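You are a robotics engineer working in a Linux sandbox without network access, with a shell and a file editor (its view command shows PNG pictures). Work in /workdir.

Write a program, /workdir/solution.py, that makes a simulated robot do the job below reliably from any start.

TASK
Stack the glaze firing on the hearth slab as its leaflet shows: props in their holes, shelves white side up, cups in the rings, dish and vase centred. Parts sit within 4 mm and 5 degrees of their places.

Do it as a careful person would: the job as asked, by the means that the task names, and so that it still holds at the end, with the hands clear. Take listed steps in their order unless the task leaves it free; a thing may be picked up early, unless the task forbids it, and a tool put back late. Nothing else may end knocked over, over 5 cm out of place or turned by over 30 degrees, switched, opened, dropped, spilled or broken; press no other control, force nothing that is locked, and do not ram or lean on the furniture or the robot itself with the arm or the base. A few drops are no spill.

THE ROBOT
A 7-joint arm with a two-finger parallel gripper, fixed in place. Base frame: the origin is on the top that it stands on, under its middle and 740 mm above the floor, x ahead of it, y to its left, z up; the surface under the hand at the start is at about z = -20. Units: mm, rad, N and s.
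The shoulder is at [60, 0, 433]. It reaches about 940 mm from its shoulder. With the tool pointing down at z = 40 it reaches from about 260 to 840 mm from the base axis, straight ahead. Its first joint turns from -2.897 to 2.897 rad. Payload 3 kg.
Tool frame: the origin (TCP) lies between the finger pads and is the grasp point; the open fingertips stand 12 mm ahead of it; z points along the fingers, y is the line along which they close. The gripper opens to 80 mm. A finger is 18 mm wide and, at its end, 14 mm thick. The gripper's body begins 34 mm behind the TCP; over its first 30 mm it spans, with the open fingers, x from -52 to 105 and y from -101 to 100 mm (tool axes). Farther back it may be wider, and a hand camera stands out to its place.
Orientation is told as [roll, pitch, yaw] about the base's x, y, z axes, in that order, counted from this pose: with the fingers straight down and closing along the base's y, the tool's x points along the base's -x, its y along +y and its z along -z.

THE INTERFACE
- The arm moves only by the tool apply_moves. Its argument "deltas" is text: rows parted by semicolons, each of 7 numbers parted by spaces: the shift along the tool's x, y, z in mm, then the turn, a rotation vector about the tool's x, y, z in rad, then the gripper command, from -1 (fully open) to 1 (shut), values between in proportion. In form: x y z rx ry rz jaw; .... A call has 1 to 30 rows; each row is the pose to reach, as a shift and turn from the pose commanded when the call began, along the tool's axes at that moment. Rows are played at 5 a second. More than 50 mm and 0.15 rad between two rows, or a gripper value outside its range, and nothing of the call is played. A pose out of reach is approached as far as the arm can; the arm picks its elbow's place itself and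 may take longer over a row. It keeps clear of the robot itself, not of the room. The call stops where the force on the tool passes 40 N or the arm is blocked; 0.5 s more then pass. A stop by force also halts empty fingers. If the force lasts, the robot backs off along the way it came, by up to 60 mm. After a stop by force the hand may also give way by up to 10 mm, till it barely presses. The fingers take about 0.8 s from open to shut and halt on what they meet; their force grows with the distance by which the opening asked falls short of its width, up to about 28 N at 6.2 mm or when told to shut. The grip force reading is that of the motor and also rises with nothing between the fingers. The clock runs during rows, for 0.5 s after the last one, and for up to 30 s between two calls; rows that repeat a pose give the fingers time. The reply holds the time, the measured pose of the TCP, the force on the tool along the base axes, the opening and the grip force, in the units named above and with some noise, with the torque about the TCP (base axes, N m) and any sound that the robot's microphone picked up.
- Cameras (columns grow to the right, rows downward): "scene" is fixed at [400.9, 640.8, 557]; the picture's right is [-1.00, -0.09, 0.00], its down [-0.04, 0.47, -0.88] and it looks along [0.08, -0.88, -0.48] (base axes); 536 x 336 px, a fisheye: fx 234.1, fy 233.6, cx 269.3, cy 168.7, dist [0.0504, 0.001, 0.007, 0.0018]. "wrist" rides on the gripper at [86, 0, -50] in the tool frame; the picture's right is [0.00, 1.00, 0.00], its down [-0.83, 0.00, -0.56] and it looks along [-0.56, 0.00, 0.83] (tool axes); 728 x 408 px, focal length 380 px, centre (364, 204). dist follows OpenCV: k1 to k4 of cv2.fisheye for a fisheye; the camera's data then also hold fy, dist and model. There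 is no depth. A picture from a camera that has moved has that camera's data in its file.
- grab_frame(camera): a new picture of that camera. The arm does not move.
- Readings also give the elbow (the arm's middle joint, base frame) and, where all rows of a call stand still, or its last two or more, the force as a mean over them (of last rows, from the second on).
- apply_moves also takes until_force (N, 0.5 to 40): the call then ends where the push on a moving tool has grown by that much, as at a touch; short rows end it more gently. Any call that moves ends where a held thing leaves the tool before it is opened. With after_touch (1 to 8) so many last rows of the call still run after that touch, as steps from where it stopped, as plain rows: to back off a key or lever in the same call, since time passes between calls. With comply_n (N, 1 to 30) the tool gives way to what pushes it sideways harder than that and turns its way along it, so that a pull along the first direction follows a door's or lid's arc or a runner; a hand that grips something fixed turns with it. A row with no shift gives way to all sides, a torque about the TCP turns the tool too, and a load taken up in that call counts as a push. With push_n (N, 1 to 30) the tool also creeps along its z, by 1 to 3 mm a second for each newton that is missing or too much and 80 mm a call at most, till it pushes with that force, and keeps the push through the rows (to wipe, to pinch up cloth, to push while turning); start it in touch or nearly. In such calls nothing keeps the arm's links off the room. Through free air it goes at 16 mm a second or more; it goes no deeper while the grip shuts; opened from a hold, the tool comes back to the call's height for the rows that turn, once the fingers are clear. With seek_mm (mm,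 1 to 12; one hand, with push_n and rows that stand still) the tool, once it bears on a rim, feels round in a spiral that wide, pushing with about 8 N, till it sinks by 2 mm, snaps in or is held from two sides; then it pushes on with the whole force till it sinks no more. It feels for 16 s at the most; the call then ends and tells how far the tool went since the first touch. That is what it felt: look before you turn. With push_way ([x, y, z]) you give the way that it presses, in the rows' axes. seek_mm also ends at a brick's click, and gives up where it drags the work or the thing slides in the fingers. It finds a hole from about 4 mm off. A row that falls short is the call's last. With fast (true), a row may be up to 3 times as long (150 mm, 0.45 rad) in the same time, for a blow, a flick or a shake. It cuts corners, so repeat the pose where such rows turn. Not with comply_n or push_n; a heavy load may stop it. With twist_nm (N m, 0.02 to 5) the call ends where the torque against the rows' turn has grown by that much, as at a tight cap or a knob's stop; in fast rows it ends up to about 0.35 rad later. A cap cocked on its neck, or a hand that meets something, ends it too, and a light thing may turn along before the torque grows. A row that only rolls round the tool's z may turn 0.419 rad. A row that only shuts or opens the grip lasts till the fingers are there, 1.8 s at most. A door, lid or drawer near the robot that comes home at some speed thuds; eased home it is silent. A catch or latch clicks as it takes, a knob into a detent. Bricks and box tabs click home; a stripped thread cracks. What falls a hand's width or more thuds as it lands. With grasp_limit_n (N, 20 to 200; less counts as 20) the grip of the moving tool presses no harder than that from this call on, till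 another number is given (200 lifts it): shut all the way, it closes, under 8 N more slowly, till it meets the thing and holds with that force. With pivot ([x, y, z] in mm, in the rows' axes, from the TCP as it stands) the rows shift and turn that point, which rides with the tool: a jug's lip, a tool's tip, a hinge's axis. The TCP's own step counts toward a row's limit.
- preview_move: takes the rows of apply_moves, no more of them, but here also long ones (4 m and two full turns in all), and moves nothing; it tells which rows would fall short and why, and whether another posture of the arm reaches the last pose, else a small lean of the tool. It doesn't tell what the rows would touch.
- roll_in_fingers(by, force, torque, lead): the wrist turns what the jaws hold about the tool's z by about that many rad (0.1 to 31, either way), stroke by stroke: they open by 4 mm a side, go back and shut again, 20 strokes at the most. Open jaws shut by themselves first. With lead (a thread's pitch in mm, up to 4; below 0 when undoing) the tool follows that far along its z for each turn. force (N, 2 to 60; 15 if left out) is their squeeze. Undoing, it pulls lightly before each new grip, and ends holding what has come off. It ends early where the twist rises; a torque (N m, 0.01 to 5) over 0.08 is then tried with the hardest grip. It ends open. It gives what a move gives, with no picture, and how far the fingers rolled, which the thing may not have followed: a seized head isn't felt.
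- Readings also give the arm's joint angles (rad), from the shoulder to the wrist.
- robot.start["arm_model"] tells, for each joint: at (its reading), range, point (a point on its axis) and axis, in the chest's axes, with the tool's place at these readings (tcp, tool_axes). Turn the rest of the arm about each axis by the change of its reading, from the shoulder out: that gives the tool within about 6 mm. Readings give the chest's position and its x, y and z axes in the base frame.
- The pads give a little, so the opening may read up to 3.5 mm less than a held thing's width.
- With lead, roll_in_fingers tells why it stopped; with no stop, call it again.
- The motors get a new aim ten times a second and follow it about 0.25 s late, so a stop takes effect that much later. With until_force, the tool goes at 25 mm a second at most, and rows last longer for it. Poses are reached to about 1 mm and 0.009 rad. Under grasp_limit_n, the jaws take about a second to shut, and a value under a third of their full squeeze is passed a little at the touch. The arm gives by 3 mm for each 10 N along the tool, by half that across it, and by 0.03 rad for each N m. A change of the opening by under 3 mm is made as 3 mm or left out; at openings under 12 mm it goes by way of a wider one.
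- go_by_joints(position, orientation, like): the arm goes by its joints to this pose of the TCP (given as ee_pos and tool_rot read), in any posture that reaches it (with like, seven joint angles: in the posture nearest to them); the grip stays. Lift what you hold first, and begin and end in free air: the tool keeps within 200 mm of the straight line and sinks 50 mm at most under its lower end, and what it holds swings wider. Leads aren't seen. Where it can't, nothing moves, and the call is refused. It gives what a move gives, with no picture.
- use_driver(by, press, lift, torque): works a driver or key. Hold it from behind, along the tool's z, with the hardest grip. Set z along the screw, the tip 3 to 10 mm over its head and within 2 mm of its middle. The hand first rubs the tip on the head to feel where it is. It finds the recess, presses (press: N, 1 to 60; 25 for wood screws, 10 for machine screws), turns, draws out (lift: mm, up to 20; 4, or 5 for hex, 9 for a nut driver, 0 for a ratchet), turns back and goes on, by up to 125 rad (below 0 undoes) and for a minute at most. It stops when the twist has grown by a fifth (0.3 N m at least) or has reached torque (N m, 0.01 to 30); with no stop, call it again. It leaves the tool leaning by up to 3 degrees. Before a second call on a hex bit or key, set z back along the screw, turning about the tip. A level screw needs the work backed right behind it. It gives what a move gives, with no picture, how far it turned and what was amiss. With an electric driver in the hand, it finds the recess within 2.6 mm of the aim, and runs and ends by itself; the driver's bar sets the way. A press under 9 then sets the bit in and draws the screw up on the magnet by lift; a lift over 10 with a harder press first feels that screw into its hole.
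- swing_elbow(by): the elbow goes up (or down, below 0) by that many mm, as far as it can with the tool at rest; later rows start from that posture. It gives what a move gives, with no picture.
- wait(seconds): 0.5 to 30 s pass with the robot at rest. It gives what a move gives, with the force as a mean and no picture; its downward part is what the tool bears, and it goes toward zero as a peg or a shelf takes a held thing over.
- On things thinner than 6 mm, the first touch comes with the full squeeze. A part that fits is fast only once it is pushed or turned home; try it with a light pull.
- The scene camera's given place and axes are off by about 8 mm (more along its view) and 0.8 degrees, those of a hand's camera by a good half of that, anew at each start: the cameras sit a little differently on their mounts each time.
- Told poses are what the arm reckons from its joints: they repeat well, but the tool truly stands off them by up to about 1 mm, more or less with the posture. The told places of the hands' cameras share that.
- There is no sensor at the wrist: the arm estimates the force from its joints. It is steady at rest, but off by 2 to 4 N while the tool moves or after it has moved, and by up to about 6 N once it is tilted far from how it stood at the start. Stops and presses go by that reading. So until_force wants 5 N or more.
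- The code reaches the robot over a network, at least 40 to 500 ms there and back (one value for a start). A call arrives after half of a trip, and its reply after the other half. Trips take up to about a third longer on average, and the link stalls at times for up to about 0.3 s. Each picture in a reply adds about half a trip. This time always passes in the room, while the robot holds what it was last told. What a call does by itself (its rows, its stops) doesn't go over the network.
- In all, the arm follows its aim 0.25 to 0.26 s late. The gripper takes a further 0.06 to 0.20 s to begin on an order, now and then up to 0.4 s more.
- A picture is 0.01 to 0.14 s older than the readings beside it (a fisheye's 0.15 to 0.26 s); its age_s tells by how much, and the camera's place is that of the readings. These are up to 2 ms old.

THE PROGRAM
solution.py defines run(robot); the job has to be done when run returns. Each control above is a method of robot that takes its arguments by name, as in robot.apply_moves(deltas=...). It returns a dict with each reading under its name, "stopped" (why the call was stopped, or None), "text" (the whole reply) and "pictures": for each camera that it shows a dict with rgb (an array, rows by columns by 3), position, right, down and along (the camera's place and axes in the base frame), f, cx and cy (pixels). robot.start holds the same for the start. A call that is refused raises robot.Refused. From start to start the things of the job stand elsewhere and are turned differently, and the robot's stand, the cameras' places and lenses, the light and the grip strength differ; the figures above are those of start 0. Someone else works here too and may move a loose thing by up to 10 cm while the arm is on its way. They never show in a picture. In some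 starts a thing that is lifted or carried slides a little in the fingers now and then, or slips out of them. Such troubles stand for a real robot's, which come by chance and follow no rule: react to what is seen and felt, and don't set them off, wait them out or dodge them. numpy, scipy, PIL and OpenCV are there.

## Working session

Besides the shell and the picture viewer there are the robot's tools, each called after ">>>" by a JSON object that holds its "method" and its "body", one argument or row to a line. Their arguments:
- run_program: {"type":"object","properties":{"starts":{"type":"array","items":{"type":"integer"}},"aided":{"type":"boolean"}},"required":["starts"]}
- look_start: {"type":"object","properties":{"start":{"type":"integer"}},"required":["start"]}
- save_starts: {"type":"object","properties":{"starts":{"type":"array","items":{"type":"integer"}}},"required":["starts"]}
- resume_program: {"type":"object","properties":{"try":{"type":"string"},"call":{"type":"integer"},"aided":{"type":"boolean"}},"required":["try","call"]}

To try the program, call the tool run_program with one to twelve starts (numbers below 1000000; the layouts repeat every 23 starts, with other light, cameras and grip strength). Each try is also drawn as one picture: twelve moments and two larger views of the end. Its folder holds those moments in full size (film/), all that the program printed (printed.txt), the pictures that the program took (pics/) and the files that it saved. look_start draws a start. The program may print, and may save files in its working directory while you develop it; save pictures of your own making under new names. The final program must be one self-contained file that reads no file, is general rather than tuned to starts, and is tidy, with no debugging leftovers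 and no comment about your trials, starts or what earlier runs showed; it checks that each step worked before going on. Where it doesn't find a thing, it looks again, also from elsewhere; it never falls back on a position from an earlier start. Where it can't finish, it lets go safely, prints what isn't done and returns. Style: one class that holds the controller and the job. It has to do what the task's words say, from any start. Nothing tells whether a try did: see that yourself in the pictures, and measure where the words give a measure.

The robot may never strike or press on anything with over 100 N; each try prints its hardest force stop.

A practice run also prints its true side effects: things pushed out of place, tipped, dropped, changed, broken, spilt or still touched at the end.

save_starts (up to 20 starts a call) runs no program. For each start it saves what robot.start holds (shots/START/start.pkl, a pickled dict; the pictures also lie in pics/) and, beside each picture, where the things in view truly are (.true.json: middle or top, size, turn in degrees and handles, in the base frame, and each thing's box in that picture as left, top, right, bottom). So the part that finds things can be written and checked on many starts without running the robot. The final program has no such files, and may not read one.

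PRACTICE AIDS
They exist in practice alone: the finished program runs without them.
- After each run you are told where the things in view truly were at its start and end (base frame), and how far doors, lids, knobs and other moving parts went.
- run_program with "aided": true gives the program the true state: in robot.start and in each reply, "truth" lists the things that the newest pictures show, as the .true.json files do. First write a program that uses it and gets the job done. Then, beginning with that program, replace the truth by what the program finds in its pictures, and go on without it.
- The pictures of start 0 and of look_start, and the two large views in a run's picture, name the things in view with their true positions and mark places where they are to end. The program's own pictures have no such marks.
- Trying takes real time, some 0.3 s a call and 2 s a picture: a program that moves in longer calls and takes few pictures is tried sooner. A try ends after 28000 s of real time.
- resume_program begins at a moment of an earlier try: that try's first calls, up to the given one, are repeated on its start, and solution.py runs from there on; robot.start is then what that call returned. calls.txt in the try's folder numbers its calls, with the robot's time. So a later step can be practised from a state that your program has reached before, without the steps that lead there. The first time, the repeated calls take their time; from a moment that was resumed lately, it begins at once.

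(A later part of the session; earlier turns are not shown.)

>>> {"method": "run_program", "body": {
  "starts": [214,215,216,217,218,219,220,221,222,223,224,225],
  "aided": false
}}

```text
start 214: the program ran to its end; ended at 1607 s after 822 calls; force stops 0; side effects: none; picture: runs/036_start214/film.png
truly, at the start (base frame, mm): tall kiln prop middle [645.0, 399.0, 31.0], turned -125.0 degrees; tall kiln prop middle [618.0, 468.0, 31.0], turned 9.0 degrees; tall kiln prop middle [546.0, 613.0, -7.0], turned -43.0 degrees; glazed sake cup middle [861.0, 205.0, 12.0], turned -41.0 degrees; glazed sake cup middle [767.0, 97.0, 12.0], turned -41.0 degrees; glazed sake cup middle [709.0, 369.0, 12.0], turned 117.0 degrees; kiln shelf middle [337.0, 457.0, 71.0], turned 141.0 degrees; short kiln prop middle [745.0, 324.0, 19.0], turned -14.0 degrees; short kiln prop middle [358.0, 698.0, -7.0], turned -131.0 degrees; short kiln prop middle [373.0, 494.0, 18.0], turned 128.0 degrees; glazed salt dish middle [603.0, 78.0, 7.0], turned 26.0 degrees; kiln shelf middle [277.0, 397.0, 71.0], turned 141.0 degrees; glazed posy vase middle [843.0, 10.0, 33.0], turned 171.0 degrees; leaflet middle [515.0, -81.0, 113.0], turned 138.0 degrees; hearth slab middle [569.0, 286.0, 5.0], turned 135.0 degrees; leaflet middle [217.0, 245.0, 113.0], turned 135.0 degrees
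truly, at the end (base frame, mm): tall kiln prop middle [592.0, 392.0, 33.0], turned -54.0 degrees; tall kiln prop middle [524.0, 285.0, 30.0], turned 4.0 degrees; glazed sake cup middle [606.0, 322.0, 37.0], turned -66.0 degrees; glazed sake cup middle [585.0, 246.0, 37.0], turned -125.0 degrees; glazed sake cup middle [533.0, 344.0, 37.0], turned 132.0 degrees; kiln shelf middle [337.0, 457.0, 71.0], turned 141.0 degrees; short kiln prop middle [389.0, 336.0, 5.0], turned 180.0 degrees; short kiln prop middle [483.0, 100.0, -6.0], turned 69.0 degrees; glazed salt dish middle [603.0, 78.0, 7.0], turned 26.0 degrees; kiln shelf middle [617.0, 340.0, 72.0], turned -163.0 degrees; glazed posy vase middle [843.0, 10.0, 33.0], turned 171.0 degrees; shipping label middle [116.0, 636.0, 55.0], turned 135.0 degrees; fern stamp middle [231.0, 688.0, -8.0], turned 131.0 degrees; leaflet middle [216.0, 245.0, 113.0], turned 135.0 degrees; label feeder middle [89.0, 610.0, 18.0], turned 135.0 degrees; pastel box middle [309.0, 766.0, -9.0], turned -137.0 degrees
Looking again: the short prop would not go to its place.
Looking again: a shelf is not to be seen.
Looking again: a shelf is not to be seen.
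Looking again: a shelf is not to be seen.
Looking again: a shelf is not to be seen.
Stopped: too many tries went wrong. Not in place: tall prop, tall prop, tall prop, cup, cup, shelf, short prop, short prop, short prop, dish, shelf, vase.

start 215: the program ran to its end; ended at 922 s after 526 calls; force stops 0; side effects: none; picture: runs/036_start215/film.png
truly, at the start (base frame, mm): tall kiln prop middle [513.0, 646.0, -7.0], turned 136.0 degrees; tall kiln prop middle [510.0, 561.0, 31.0], turned 109.0 degrees; tall kiln prop middle [352.0, 478.0, 31.0], turned -16.0 degrees; glazed sake cup middle [647.0, 163.0, 12.0], turned -114.0 degrees; glazed sake cup middle [776.0, 172.0, 12.0], turned 132.0 degrees; glazed sake cup middle [670.0, 360.0, 12.0], turned 61.0 degrees; kiln shelf middle [231.0, 563.0, 71.0], turned 141.0 degrees; short kiln prop middle [290.0, 585.0, 19.0], turned 127.0 degrees; short kiln prop middle [546.0, 527.0, 19.0], turned 56.0 degrees; short kiln prop middle [223.0, 771.0, -6.0], turned 44.0 degrees; glazed salt dish middle [654.0, 454.0, 2.0], turned 30.0 degrees; kiln shelf middle [171.0, 503.0, 71.0], turned 141.0 degrees; glazed posy vase middle [705.0, 112.0, 33.0], turned -68.0 degrees; hearth slab middle [463.0, 392.0, 5.0], turned 135.0 degrees; kiln board middle [467.0, 396.0, 1.0], turned 135.0 degrees; leaflet middle [111.0, 351.0, 113.0], turned 135.0 degrees
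truly, at the end (base frame, mm): tall kiln prop middle [451.0, 457.0, 52.0], turned -4.0 degrees; glazed sake cup middle [422.0, 407.0, 37.0], turned 96.0 degrees; kiln shelf middle [467.0, 396.0, 147.0], turned -105.0 degrees; short kiln prop middle [451.0, 458.0, 120.0], turned 102.0 degrees; short kiln prop middle [528.0, 379.0, 120.0], turned 41.0 degrees; short kiln prop middle [421.0, 351.0, 120.0], turned 119.0 degrees; kiln shelf middle [466.0, 396.0, 92.0], turned -105.0 degrees; glazed posy vase middle [467.0, 396.0, 193.0], turned -32.0 degrees; hearth slab middle [463.0, 392.0, 5.0], turned 135.0 degrees; kiln board middle [467.0, 396.0, 1.0], turned 135.0 degrees
Looking again: the tall prop is not between the fingers.
The firing is stacked.

start 216: the program ran to its end; ended at 765 s after 439 calls; force stops 0; side effects: none; picture: runs/036_start216/film.png
truly, at the start (base frame, mm): tall kiln prop middle [394.0, 479.0, 31.0], turned -120.0 degrees; tall kiln prop middle [385.0, 555.0, 33.0], turned 135.0 degrees; tall kiln prop middle [512.0, 501.0, 31.0], turned 28.0 degrees; glazed sake cup middle [599.0, 474.0, 12.0], turned 113.0 degrees; glazed sake cup middle [766.0, 255.0, 12.0], turned 88.0 degrees; glazed sake cup middle [657.0, 10.0, 12.0], turned 17.0 degrees; kiln shelf middle [302.0, 493.0, 71.0], turned 141.0 degrees; short kiln prop middle [683.0, 393.0, 19.0], turned 90.0 degrees; short kiln prop middle [353.0, 525.0, 19.0], turned 147.0 degrees; short kiln prop middle [361.0, 702.0, 19.0], turned -143.0 degrees; glazed salt dish middle [735.0, 136.0, 7.0], turned -64.0 degrees; kiln shelf middle [242.0, 432.0, 71.0], turned 141.0 degrees; glazed posy vase middle [911.0, 164.0, 33.0], turned -125.0 degrees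; leaflet middle [181.0, 280.0, 113.0], turned 135.0 degrees; hearth slab middle [534.0, 322.0, 5.0], turned 135.0 degrees; kiln board middle [537.0, 325.0, 1.0], turned 135.0 degrees
truly, at the end (base frame, mm): tall kiln prop middle [521.0, 387.0, 52.0], turned 110.0 degrees; kiln shelf middle [537.0, 325.0, 147.0], turned 135.0 degrees; short kiln prop middle [493.0, 280.0, 120.0], turned 85.0 degrees; short kiln prop middle [599.0, 308.0, 120.0], turned 112.0 degrees; short kiln prop middle [521.0, 387.0, 120.0], turned -168.0 degrees; kiln shelf middle [537.0, 325.0, 92.0], turned -105.0 degrees; glazed posy vase middle [539.0, 324.0, 193.0], turned 0.0 degrees; hearth slab middle [534.0, 322.0, 5.0], turned 135.0 degrees; kiln board middle [537.0, 325.0, 1.0], turned 135.0 degrees
The firing is stacked.

start 217: the program ran to its end; ended at 846 s after 496 calls; force stops 0; side effects: none; picture: runs/036_start217/film.png
truly, at the start (base frame, mm): tall kiln prop middle [553.0, 379.0, 19.0], turned 110.0 degrees; tall kiln prop middle [626.0, 449.0, 31.0], turned 167.0 degrees; tall kiln prop middle [515.0, 656.0, -7.0], turned -44.0 degrees; glazed sake cup middle [742.0, -3.0, 12.0], turned 57.0 degrees; glazed sake cup middle [787.0, 53.0, 12.0], turned -101.0 degrees; glazed sake cup middle [903.0, 101.0, 12.0], turned -168.0 degrees; kiln shelf middle [372.0, 422.0, 71.0], turned 141.0 degrees; short kiln prop middle [694.0, 368.0, 19.0], turned -98.0 degrees; short kiln prop middle [557.0, 594.0, -7.0], turned 136.0 degrees; short kiln prop middle [408.0, 640.0, 1.0], turned 162.0 degrees; glazed salt dish middle [666.0, 25.0, 7.0], turned -63.0 degrees; kiln shelf middle [312.0, 362.0, 71.0], turned 141.0 degrees; glazed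 posy vase middle [856.0, -38.0, 33.0], turned 130.0 degrees; leaflet middle [252.0, 209.0, 113.0], turned 135.0 degrees; shipping label middle [151.0, 601.0, 55.0], turned 135.0 degrees; label feeder middle [125.0, 574.0, 18.0], turned 135.0 degrees
truly, at the end (base frame, mm): tall kiln prop middle [563.0, 209.0, 52.0], turned 164.0 degrees; tall kiln prop middle [592.0, 315.0, 52.0], turned 162.0 degrees; glazed sake cup middle [564.0, 266.0, 37.0], turned 4.0 degrees; kiln shelf middle [608.0, 255.0, 147.0], turned 135.0 degrees; short kiln prop middle [593.0, 316.0, 120.0], turned -103.0 degrees; short kiln prop middle [563.0, 209.0, 120.0], turned 104.0 degrees; short kiln prop middle [670.0, 238.0, 120.0], turned 118.0 degrees; kiln shelf middle [608.0, 254.0, 92.0], turned -105.0 degrees; glazed posy vase middle [608.0, 255.0, 193.0], turned 165.0 degrees; hearth slab middle [605.0, 251.0, 5.0], turned 135.0 degrees; kiln board middle [608.0, 254.0, 1.0], turned 135.0 degrees
The firing is stacked.

start 218: the program ran to its end; ended at 963 s after 530 calls; force stops 0; side effects: none; picture: runs/036_start218/film.png
truly, at the start (base frame, mm): tall kiln prop middle [586.0, 257.0, 31.0], turned -170.0 degrees; tall kiln prop middle [646.0, 486.0, 31.0], turned -100.0 degrees; tall kiln prop middle [457.0, 515.0, 31.0], turned 48.0 degrees; glazed sake cup middle [677.0, 334.0, 12.0], turned 79.0 degrees; glazed sake cup middle [752.0, 380.0, 12.0], turned 136.0 degrees; glazed sake cup middle [875.0, 108.0, 0.0], turned -129.0 degrees; kiln shelf middle [302.0, 563.0, 71.0], turned 141.0 degrees; short kiln prop middle [508.0, 551.0, 19.0], turned 146.0 degrees; short kiln prop middle [552.0, 571.0, 19.0], turned -136.0 degrees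; short kiln prop middle [378.0, 732.0, 21.0], turned 135.0 degrees; glazed salt dish middle [728.0, 146.0, 7.0], turned -98.0 degrees; kiln shelf middle [242.0, 503.0, 71.0], turned 141.0 degrees; glazed posy vase middle [673.0, 65.0, 33.0], turned 2.0 degrees; hearth slab middle [534.0, 392.0, 5.0], turned 135.0 degrees; kiln board middle [537.0, 396.0, 1.0], turned 135.0 degrees; leaflet middle [466.0, 18.0, 113.0], turned 135.0 degrees
truly, at the end (base frame, mm): tall kiln prop middle [492.0, 352.0, 52.0], turned -154.0 degrees; tall kiln prop middle [521.0, 458.0, 52.0], turned 44.0 degrees; glazed sake cup middle [493.0, 408.0, 37.0], turned -176.0 degrees; kiln shelf middle [536.0, 396.0, 147.0], turned -104.0 degrees; short kiln prop middle [492.0, 351.0, 120.0], turned 131.0 degrees; short kiln prop middle [520.0, 458.0, 120.0], turned 160.0 degrees; short kiln prop middle [599.0, 380.0, 120.0], turned 101.0 degrees; kiln shelf middle [537.0, 396.0, 92.0], turned -105.0 degrees; glazed posy vase middle [537.0, 395.0, 193.0], turned 48.0 degrees; hearth slab middle [534.0, 392.0, 5.0], turned 135.0 degrees; kiln board middle [537.0, 396.0, 1.0], turned 135.0 degrees
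Looking again: the short prop is not where it was.
The firing is stacked.

start 219: the program ran to its end; ended at 1343 s after 679 calls; force stops 0; side effects: none; picture: runs/036_start219/film.png
truly, at the start (base frame, mm): tall kiln prop middle [383.0, 374.0, 5.0], turned 135.0 degrees; tall kiln prop middle [645.0, 439.0, -7.0], turned 134.0 degrees; tall kiln prop middle [446.0, 653.0, -7.0], turned -47.0 degrees; glazed sake cup middle [822.0, -84.0, 0.0], turned -139.0 degrees; glazed sake cup middle [803.0, 152.0, 12.0], turned -96.0 degrees; glazed sake cup middle [895.0, 56.0, 12.0], turned -76.0 degrees; kiln shelf middle [302.0, 422.0, 71.0], turned 141.0 degrees; short kiln prop middle [420.0, 181.0, 19.0], turned -157.0 degrees; short kiln prop middle [551.0, 442.0, 19.0], turned -54.0 degrees; short kiln prop middle [258.0, 598.0, -7.0], turned -136.0 degrees; glazed salt dish middle [705.0, -89.0, 7.0], turned -172.0 degrees; kiln shelf middle [242.0, 362.0, 71.0], turned 141.0 degrees; glazed posy vase middle [595.0, 27.0, 33.0], turned 101.0 degrees; leaflet middle [181.0, 209.0, 113.0], turned 135.0 degrees; hearth slab middle [534.0, 251.0, 5.0], turned 135.0 degrees; kiln board middle [537.0, 254.0, 1.0], turned 135.0 degrees
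truly, at the end (base frame, mm): tall kiln prop middle [521.0, 315.0, 52.0], turned 90.0 degrees; glazed sake cup middle [493.0, 266.0, 37.0], turned -99.0 degrees; glazed sake cup middle [571.0, 287.0, 37.0], turned 149.0 degrees; kiln shelf middle [538.0, 254.0, 147.0], turned 135.0 degrees; short kiln prop middle [600.0, 237.0, 120.0], turned -151.0 degrees; short kiln prop middle [522.0, 315.0, 120.0], turned -83.0 degrees; short kiln prop middle [493.0, 209.0, 120.0], turned -18.0 degrees; kiln shelf middle [538.0, 253.0, 92.0], turned -105.0 degrees; glazed posy vase middle [538.0, 255.0, 193.0], turned 126.0 degrees; hearth slab middle [534.0, 251.0, 5.0], turned 135.0 degrees; kiln board middle [537.0, 254.0, 1.0], turned 135.0 degrees
truly, parts that move: eyelet press lever turns from 0 (shut) to 75 (open) degrees: -0 at the start, -0 to -0 on the way, -0 at the end
Looking again: the tall prop is not where it was.
Looking again: the tall prop is not between the fingers.
Looking again: the tall prop is not between the fingers.
Looking again: the short prop slipped out of the fingers.
The firing is stacked.

start 220: the program ran to its end; ended at 1096 s after 564 calls; force stops 0; side effects: none; picture: runs/036_start220/film.png
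truly, at the start (base frame, mm): tall kiln prop middle [439.0, 409.0, 31.0], turned 46.0 degrees; tall kiln prop middle [562.0, 495.0, 5.0], turned 44.0 degrees; tall kiln prop middle [295.0, 701.0, -5.0], turned -143.0 degrees; glazed sake cup middle [759.0, 170.0, 12.0], turned -158.0 degrees; glazed sake cup middle [680.0, 398.0, 12.0], turned -103.0 degrees; glazed sake cup middle [629.0, 60.0, 12.0], turned -10.0 degrees; kiln shelf middle [302.0, 493.0, 71.0], turned 141.0 degrees; short kiln prop middle [479.0, 450.0, 5.0], turned 45.0 degrees; short kiln prop middle [414.0, 740.0, -7.0], turned -45.0 degrees; short kiln prop middle [631.0, 513.0, -7.0], turned 132.0 degrees; glazed salt dish middle [814.0, 20.0, 2.0], turned -107.0 degrees; kiln shelf middle [242.0, 433.0, 71.0], turned 141.0 degrees; glazed posy vase middle [767.0, 313.0, 33.0], turned 156.0 degrees; leaflet middle [490.0, -32.0, 113.0], turned 133.0 degrees; hearth slab middle [534.0, 322.0, 5.0], turned 135.0 degrees; kiln board middle [537.0, 325.0, 1.0], turned 135.0 degrees
truly, at the end (base frame, mm): tall kiln prop middle [521.0, 387.0, 52.0], turned 30.0 degrees; glazed sake cup middle [494.0, 337.0, 37.0], turned -69.0 degrees; kiln shelf middle [537.0, 326.0, 147.0], turned 135.0 degrees; short kiln prop middle [599.0, 309.0, 120.0], turned 69.0 degrees; short kiln prop middle [522.0, 387.0, 120.0], turned -18.0 degrees; short kiln prop middle [492.0, 280.0, 120.0], turned -9.0 degrees; kiln shelf middle [537.0, 325.0, 92.0], turned -105.0 degrees; glazed posy vase middle [537.0, 325.0, 193.0], turned 171.0 degrees; hearth slab middle [534.0, 322.0, 5.0], turned 135.0 degrees; kiln board middle [537.0, 325.0, 1.0], turned 135.0 degrees
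Looking again: the dish would not go to its place.
The firing is stacked.

start 221: the program ran to its end; ended at 934 s after 495 calls; force stops 0; side effects: none; picture: runs/036_start221/film.png
truly, at the start (base frame, mm): tall kiln prop middle [431.0, 139.0, 31.0], turned -52.0 degrees; tall kiln prop middle [521.0, 552.0, -6.0], turned -47.0 degrees; tall kiln prop middle [481.0, 383.0, 31.0], turned -149.0 degrees; glazed sake cup middle [756.0, 218.0, 12.0], turned -103.0 degrees; glazed sake cup middle [785.0, 72.0, 12.0], turned -145.0 degrees; glazed sake cup middle [622.0, 54.0, 12.0], turned -173.0 degrees; kiln shelf middle [302.0, 422.0, 71.0], turned 141.0 degrees; short kiln prop middle [545.0, 510.0, -7.0], turned 135.0 degrees; short kiln prop middle [600.0, 394.0, 19.0], turned -132.0 degrees; short kiln prop middle [613.0, 469.0, -7.0], turned -45.0 degrees; glazed salt dish middle [674.0, 341.0, 7.0], turned -20.0 degrees; kiln shelf middle [242.0, 362.0, 71.0], turned 141.0 degrees; glazed posy vase middle [759.0, -26.0, 33.0], turned -92.0 degrees; leaflet middle [181.0, 209.0, 113.0], turned 135.0 degrees; hearth slab middle [534.0, 251.0, 5.0], turned 135.0 degrees; kiln board middle [537.0, 254.0, 1.0], turned 135.0 degrees
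truly, at the end (base frame, mm): tall kiln prop middle [493.0, 209.0, 52.0], turned -47.0 degrees; tall kiln prop middle [521.0, 316.0, 52.0], turned 67.0 degrees; glazed sake cup middle [493.0, 266.0, 37.0], turned -117.0 degrees; kiln shelf middle [538.0, 255.0, 147.0], turned 135.0 degrees; short kiln prop middle [600.0, 237.0, 120.0], turned -169.0 degrees; short kiln prop middle [522.0, 316.0, 120.0], turned -137.0 degrees; short kiln prop middle [492.0, 209.0, 120.0], turned -177.0 degrees; kiln shelf middle [538.0, 254.0, 92.0], turned -105.0 degrees; glazed posy vase middle [537.0, 255.0, 193.0], turned -58.0 degrees; hearth slab middle [534.0, 251.0, 5.0], turned 135.0 degrees; kiln board middle [537.0, 254.0, 1.0], turned 135.0 degrees
The firing is stacked.

start 222: the program ran to its end; ended at 1540 s after 651 calls; force stops 0; side effects: none; picture: runs/036_start222/film.png
truly, at the start (base frame, mm): tall kiln prop middle [639.0, 353.0, 31.0], turned -43.0 degrees; tall kiln prop middle [478.0, 399.0, 31.0], turned -142.0 degrees; tall kiln prop middle [286.0, 621.0, -5.0], turned -139.0 degrees; glazed sake cup middle [791.0, 3.0, 12.0], turned -143.0 degrees; glazed sake cup middle [634.0, -4.0, 12.0], turned 27.0 degrees; glazed sake cup middle [820.0, 261.0, 0.0], turned -40.0 degrees; kiln shelf middle [302.0, 422.0, 71.0], turned 141.0 degrees; short kiln prop middle [534.0, 435.0, 19.0], turned 44.0 degrees; short kiln prop middle [400.0, 299.0, 19.0], turned 149.0 degrees; short kiln prop middle [342.0, 659.0, -5.0], turned 38.0 degrees; glazed salt dish middle [793.0, 126.0, 7.0], turned 72.0 degrees; kiln shelf middle [242.0, 362.0, 71.0], turned 141.0 degrees; glazed posy vase middle [680.0, 159.0, 33.0], turned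 -143.0 degrees; hearth slab middle [534.0, 251.0, 5.0], turned 135.0 degrees; leaflet middle [494.0, -106.0, 113.0], turned 133.0 degrees; kiln board middle [537.0, 255.0, 1.0], turned 135.0 degrees
truly, at the end (base frame, mm): tall kiln prop middle [521.0, 316.0, 52.0], turned -157.0 degrees; tall kiln prop middle [492.0, 209.0, 52.0], turned 4.0 degrees; glazed sake cup middle [493.0, 266.0, 37.0], turned -63.0 degrees; kiln shelf middle [538.0, 255.0, 147.0], turned 135.0 degrees; short kiln prop middle [600.0, 238.0, 120.0], turned 20.0 degrees; short kiln prop middle [494.0, 209.0, 120.0], turned 143.0 degrees; short kiln prop middle [523.0, 316.0, 120.0], turned -178.0 degrees; kiln shelf middle [539.0, 254.0, 92.0], turned -105.0 degrees; glazed posy vase middle [538.0, 255.0, 193.0], turned -128.0 degrees; hearth slab middle [534.0, 251.0, 5.0], turned 135.0 degrees; kiln board middle [537.0, 254.0, 1.0], turned 135.0 degrees
Looking again: the short prop slipped out of the fingers.
Looking again: the short prop slipped out of the fingers.
Looking again: the short prop slipped out of the fingers.
Looking again: the dish slipped out of the fingers.
The firing is stacked.

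start 223: the program ran to its end; ended at 931 s after 455 calls; force stops 0; side effects: none; picture: runs/036_start223/film.png
truly, at the start (base frame, mm): tall kiln prop middle [443.0, 346.0, 31.0], turned -9.0 degrees; tall kiln prop middle [577.0, 651.0, -7.0], turned -45.0 degrees; tall kiln prop middle [465.0, 475.0, 31.0], turned -49.0 degrees; glazed sake cup middle [815.0, 319.0, 12.0], turned 12.0 degrees; glazed sake cup middle [817.0, 122.0, 12.0], turned 105.0 degrees; glazed sake cup middle [801.0, 32.0, 12.0], turned 78.0 degrees; kiln shelf middle [373.0, 493.0, 71.0], turned 141.0 degrees; short kiln prop middle [425.0, 528.0, 19.0], turned 66.0 degrees; short kiln prop middle [513.0, 429.0, 19.0], turned -128.0 degrees; short kiln prop middle [542.0, 472.0, 19.0], turned 109.0 degrees; glazed salt dish middle [692.0, 183.0, 7.0], turned -108.0 degrees; kiln shelf middle [312.0, 432.0, 71.0], turned 141.0 degrees; glazed posy vase middle [697.0, 68.0, 33.0], turned -27.0 degrees; leaflet middle [563.0, -31.0, 113.0], turned 135.0 degrees
truly, at the end (base frame, mm): tall kiln prop middle [564.0, 280.0, 52.0], turned 157.0 degrees; tall kiln prop middle [593.0, 387.0, 52.0], turned -65.0 degrees; kiln shelf middle [608.0, 325.0, 147.0], turned 135.0 degrees; short kiln prop middle [592.0, 386.0, 120.0], turned 39.0 degrees; short kiln prop middle [564.0, 280.0, 120.0], turned -133.0 degrees; short kiln prop middle [671.0, 308.0, 120.0], turned 94.0 degrees; kiln shelf middle [608.0, 325.0, 92.0], turned 135.0 degrees; glazed posy vase middle [609.0, 324.0, 193.0], turned -2.0 degrees; hearth slab middle [605.0, 322.0, 5.0], turned 135.0 degrees; kiln board middle [608.0, 325.0, 1.0], turned 135.0 degrees
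The firing is stacked.

start 224: the program ran to its end; ended at 955 s after 481 calls; force stops 0; side effects: none; picture: runs/036_start224/film.png
truly, at the start (base frame, mm): tall kiln prop middle [622.0, 531.0, -7.0], turned -49.0 degrees; tall kiln prop middle [384.0, 291.0, 31.0], turned 140.0 degrees; tall kiln prop middle [397.0, 480.0, 31.0], turned 89.0 degrees; glazed sake cup middle [653.0, 146.0, 12.0], turned -140.0 degrees; glazed sake cup middle [851.0, 181.0, 12.0], turned -105.0 degrees; glazed sake cup middle [826.0, 89.0, 12.0], turned -31.0 degrees; kiln shelf middle [302.0, 493.0, 71.0], turned 141.0 degrees; short kiln prop middle [706.0, 278.0, 19.0], turned 63.0 degrees; short kiln prop middle [596.0, 487.0, 19.0], turned 3.0 degrees; short kiln prop middle [300.0, 707.0, -7.0], turned 44.0 degrees; glazed salt dish middle [651.0, 433.0, 7.0], turned -104.0 degrees; kiln shelf middle [242.0, 432.0, 71.0], turned 141.0 degrees; glazed posy vase middle [659.0, 11.0, 33.0], turned -53.0 degrees; leaflet middle [181.0, 280.0, 113.0], turned 135.0 degrees; cream twine cone middle [-69.0, 515.0, 48.0], turned 135.0 degrees; shipping label middle [81.0, 672.0, 55.0], turned 135.0 degrees
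truly, at the end (base frame, mm): tall kiln prop middle [493.0, 280.0, 52.0], turned -134.0 degrees; tall kiln prop middle [521.0, 387.0, 52.0], turned 74.0 degrees; glazed sake cup middle [494.0, 337.0, 37.0], turned -44.0 degrees; kiln shelf middle [537.0, 326.0, 147.0], turned 135.0 degrees; short kiln prop middle [599.0, 308.0, 120.0], turned 68.0 degrees; short kiln prop middle [521.0, 387.0, 120.0], turned 7.0 degrees; short kiln prop middle [493.0, 280.0, 120.0], turned -76.0 degrees; kiln shelf middle [537.0, 325.0, 92.0], turned -105.0 degrees; glazed posy vase middle [537.0, 325.0, 193.0], turned -18.0 degrees; hearth slab middle [534.0, 322.0, 5.0], turned 135.0 degrees; kiln board middle [537.0, 325.0, 1.0], turned 135.0 degrees
The firing is stacked.

start 225: the program ran to its end; ended at 824 s after 457 calls; force stops 0; side effects: none; picture: runs/036_start225/film.png
truly, at the start (base frame, mm): tall kiln prop middle [698.0, 315.0, 31.0], turned -32.0 degrees; tall kiln prop middle [354.0, 242.0, 31.0], turned 170.0 degrees; tall kiln prop middle [269.0, 626.0, -7.0], turned -132.0 degrees; glazed sake cup middle [904.0, 78.0, 12.0], turned 22.0 degrees; glazed sake cup middle [832.0, -11.0, 12.0], turned 155.0 degrees; glazed sake cup middle [771.0, -74.0, 12.0], turned 81.0 degrees; kiln shelf middle [302.0, 422.0, 71.0], turned 141.0 degrees; short kiln prop middle [279.0, 535.0, 19.0], turned 175.0 degrees; short kiln prop middle [520.0, 428.0, 19.0], turned -88.0 degrees; short kiln prop middle [450.0, 623.0, -7.0], turned -44.0 degrees; glazed salt dish middle [742.0, 30.0, 7.0], turned -80.0 degrees; kiln shelf middle [242.0, 362.0, 71.0], turned 141.0 degrees; glazed posy vase middle [774.0, 239.0, 33.0], turned 91.0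 degrees; leaflet middle [492.0, -102.0, 113.0], turned 135.0 degrees; hearth slab middle [534.0, 251.0, 5.0], turned 135.0 degrees; kiln board middle [537.0, 254.0, 1.0], turned 135.0 degrees
truly, at the end (base frame, mm): tall kiln prop middle [521.0, 316.0, 52.0], turned 165.0 degrees; tall kiln prop middle [493.0, 209.0, 52.0], turned -96.0 degrees; glazed sake cup middle [493.0, 266.0, 37.0], turned -160.0 degrees; kiln shelf middle [537.0, 255.0, 147.0], turned -104.0 degrees; short kiln prop middle [521.0, 316.0, 120.0], turned 140.0 degrees; short kiln prop middle [600.0, 238.0, 120.0], turned -103.0 degrees; short kiln prop middle [493.0, 209.0, 120.0], turned -166.0 degrees; kiln shelf middle [539.0, 254.0, 92.0], turned -105.0 degrees; glazed posy vase middle [538.0, 254.0, 193.0], turned 96.0 degrees; hearth slab middle [534.0, 251.0, 5.0], turned 135.0 degrees; kiln board middle [537.0, 254.0, 1.0], turned 135.0 degrees
The firing is stacked.
```

```bash
cd /workdir; md5sum solution.py; ls runs | tail -15; ls runs/036_start214 runs/036_start214/film; ls runs/036_start214/pics | wc -l; cat runs/036_start214/printed.txt; wc -l runs/036_start214/calls.txt
```

```text
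c709de6c02e22cd7548b7b254ffa6344  solution.py
035_start142
035_start143
035_start144
036_start214
036_start215
036_start216
036_start217
036_start218
036_start219
036_start220
036_start221
036_start222
036_start223
036_start224
036_start225
runs/036_start214:
calls.txt
film
film.png
pics
printed.txt
solution.py

runs/036_start214/film:
00_0s.png
01_58s.png
02_91s.png
03_145s.png
04_210s.png
05_314s.png
06_444s.png
07_613s.png
08_925s.png
09_1109s.png
10_1367s.png
11_1607s.png
424
Looking again: the short prop would not go to its place.
Looking again: a shelf is not to be seen.
Looking again: a shelf is not to be seen.
Looking again: a shelf is not to be seen.
Looking again: a shelf is not to be seen.
Stopped: too many tries went wrong. Not in place: tall prop, tall prop, tall prop, cup, cup, shelf, short prop, short prop, short prop, dish, shelf, vase.
822 runs/036_start214/calls.txt
```

View /workdir/runs/036_start214/film.png

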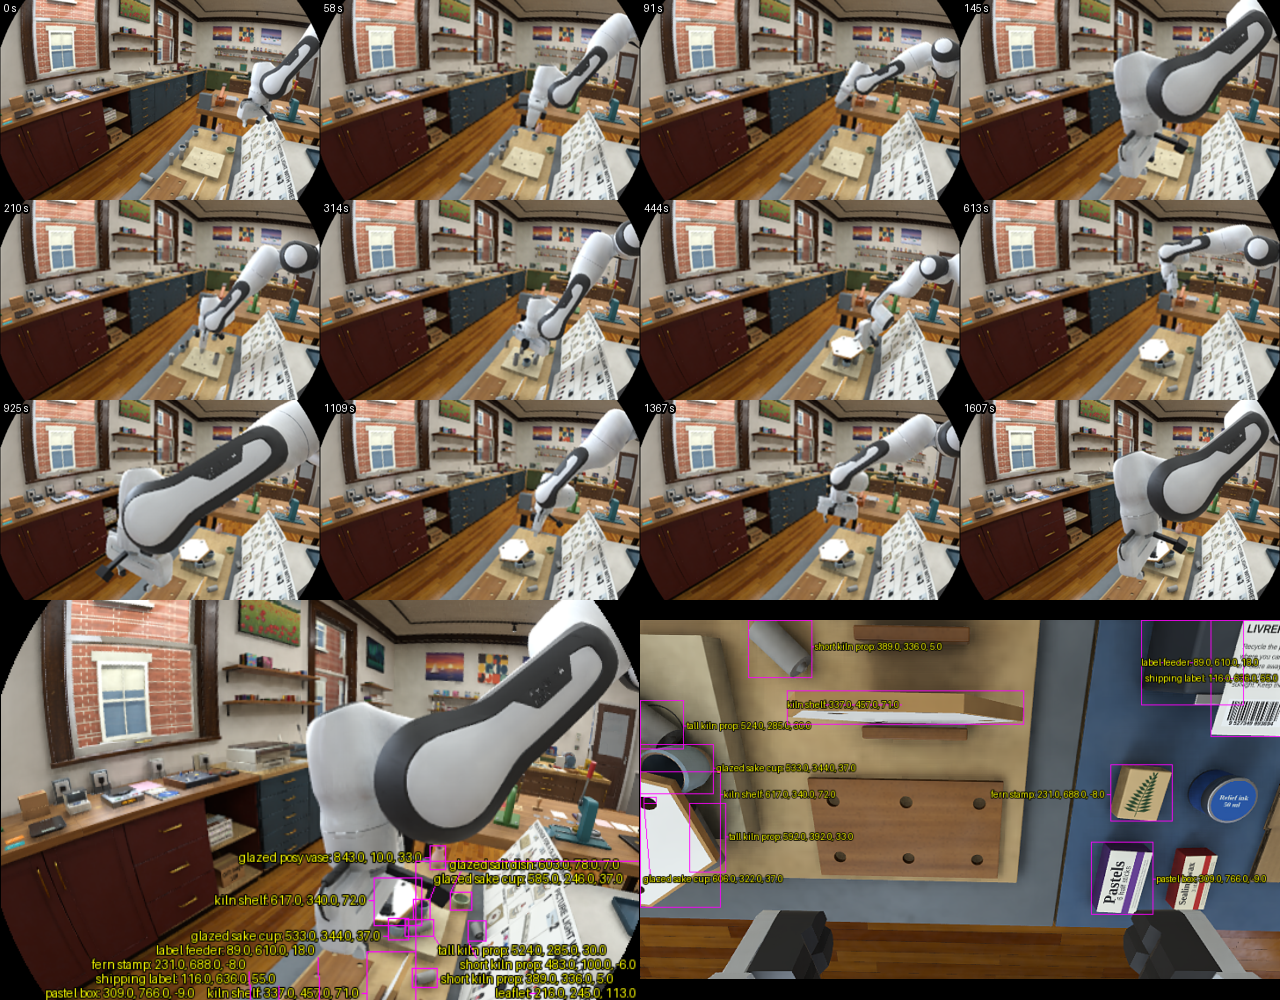

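```bash
cd /workdir; head -3 runs/036_start214/calls.txt | cut -c1-250; awk '{print}' runs/036_start214/calls.txt | cut -c1-200 | grep -n "" | sed -n 225,345p | cut -d: -f2- | cut -c1-170; ls runs/036_start214/pics | head -10
```

```text
1 6.5 s apply_moves
2 9.1 s go_by_joints
3 10.2 s wait
225 410.5 s go_by_joints
226 412.9 s go_by_joints
227 415.1 s go_by_joints
228 416.2 s go_by_joints
229 417.3 s wait
230 417.4 s grab_frame
231 421.0 s apply_moves
232 422.1 s wait
233 422.1 s grab_frame
234 423.5 s apply_moves
235 424.9 s apply_moves
236 426.4 s apply_moves
237 429.8 s go_by_joints
238 431.5 s go_by_joints
239 433.0 s go_by_joints
240 434.8 s go_by_joints
241 437.0 s go_by_joints
242 438.6 s go_by_joints
243 439.7 s wait
244 439.8 s grab_frame
245 444.4 s apply_moves
246 445.5 s wait
247 445.6 s grab_frame
248 449.9 s apply_moves
249 454.3 s apply_moves
250 455.5 s apply_moves
251 456.7 s apply_moves
252 457.7 s apply_moves
253 460.7 s go_by_joints
254 463.2 s go_by_joints
255 464.3 s wait
256 464.4 s grab_frame
257 467.5 s go_by_joints
258 468.6 s wait
259 468.7 s grab_frame
260 471.2 s go_by_joints
261 472.2 s wait
262 472.3 s grab_frame
263 484.7 s apply_moves
264 487.0 s go_by_joints
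265 489.1 s go_by_joints
266 490.2 s wait
267 490.4 s grab_frame
268 493.9 s apply_moves
269 495.0 s wait
270 495.1 s grab_frame
271 496.2 s apply_moves
272 497.4 s apply_moves
273 498.8 s apply_moves
274 500.4 s go_by_joints
275 502.6 s go_by_joints
276 503.5 s go_by_joints
277 504.6 s wait
278 504.7 s grab_frame
279 507.0 s apply_moves
280 508.1 s wait
281 508.1 s grab_frame
282 510.8 s apply_moves
283 511.8 s apply_moves
284 513.0 s apply_moves
285 514.2 s apply_moves
286 515.3 s wait
287 515.3 s grab_frame
288 522.4 s apply_moves
289 523.6 s go_by_joints
290 525.2 s go_by_joints
291 526.6 s go_by_joints
292 528.4 s go_by_joints
293 529.5 s wait
294 529.6 s grab_frame
295 533.3 s apply_moves
296 534.5 s wait
297 534.6 s grab_frame
298 536.4 s apply_moves
299 537.6 s apply_moves
300 539.0 s apply_moves
301 540.4 s go_by_joints
302 542.7 s go_by_joints
303 544.8 s go_by_joints
304 545.9 s go_by_joints
305 547.0 s wait
306 547.1 s grab_frame
307 549.4 s apply_moves
308 550.5 s wait
309 550.5 s grab_frame
310 553.4 s apply_moves
311 554.4 s apply_moves
312 555.4 s apply_moves
313 557.8 s apply_moves
314 558.8 s apply_moves
315 559.7 s apply_moves
316 561.8 s apply_moves
317 563.1 s apply_moves
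318 564.9 s apply_moves
319 566.3 s apply_moves
320 567.6 s wait
321 567.7 s grab_frame
322 568.7 s apply_moves
323 570.9 s go_by_joints
324 572.6 s go_by_joints
325 574.2 s go_by_joints
326 575.9 s go_by_joints
327 577.6 s go_by_joints
328 579.4 s go_by_joints
329 580.5 s wait
330 580.6 s grab_frame
331 582.8 s apply_moves
332 583.9 s wait
333 584.0 s grab_frame
334 586.4 s apply_moves
335 587.4 s apply_moves
336 588.5 s apply_moves
337 589.8 s apply_moves
338 595.1 s apply_moves
339 596.3 s apply_moves
340 599.3 s go_by_joints
341 602.0 s go_by_joints
342 603.1 s wait
343 603.2 s grab_frame
344 606.2 s go_by_joints
345 608.8 s go_by_joints
000_scene.json
000_scene.png
000_wrist.json
000_wrist.png
005_wrist.json
005_wrist.png
009_wrist.json
009_wrist.png
013_wrist.json
013_wrist.png
```

```bash
cd /workdir; ls runs/036_start214/pics/*.png | sed -n 55,100p | xargs -n1 basename | tr '\n' ' '; cat runs/036_start214/pics/005_wrist.json | head -c 900; wc -l src/*
```

```text
277_wrist.png 281_wrist.png 290_wrist.png 294_wrist.png 297_wrist.png 302_wrist.png 306_wrist.png 314_wrist.png 317_wrist.png 323_wrist.png 331_wrist.png 334_wrist.png 343_wrist.png 347_wrist.png 359_wrist.png 369_wrist.png 372_wrist.png 382_wrist.png 386_wrist.png 390_wrist.png 396_wrist.png 399_wrist.png 404_wrist.png 407_wrist.png 411_wrist.png 416_wrist.png 419_wrist.png 422_wrist.png 425_wrist.png 429_wrist.png 433_wrist.png 436_wrist.png 439_wrist.png 442_wrist.png 446_wrist.png 449_wrist.png 452_wrist.png 455_wrist.png 458_wrist.png 461_wrist.png 465_wrist.png 468_wrist.png 471_wrist.png 474_wrist.png 480_wrist.png 483_wrist.png {"position": [439.4, 359.8, 237.7], "right": [0.6575, 0.7463, 0.1031], "down": [0.5922, -0.5966, 0.5416], "along": [0.4658, -0.2951, -0.8343], "f": 380.4, "cx": 364.0, "cy":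 204.0, "age_s": 0.102}   22 src/p0_head.py
  300 src/p1_geom.py
  279 src/p2_vision.py
  339 src/p2b_find.py
  426 src/p3_plan.py
  558 src/p4_ctrl.py
    2 src/p5_run.py
 1926 total
```

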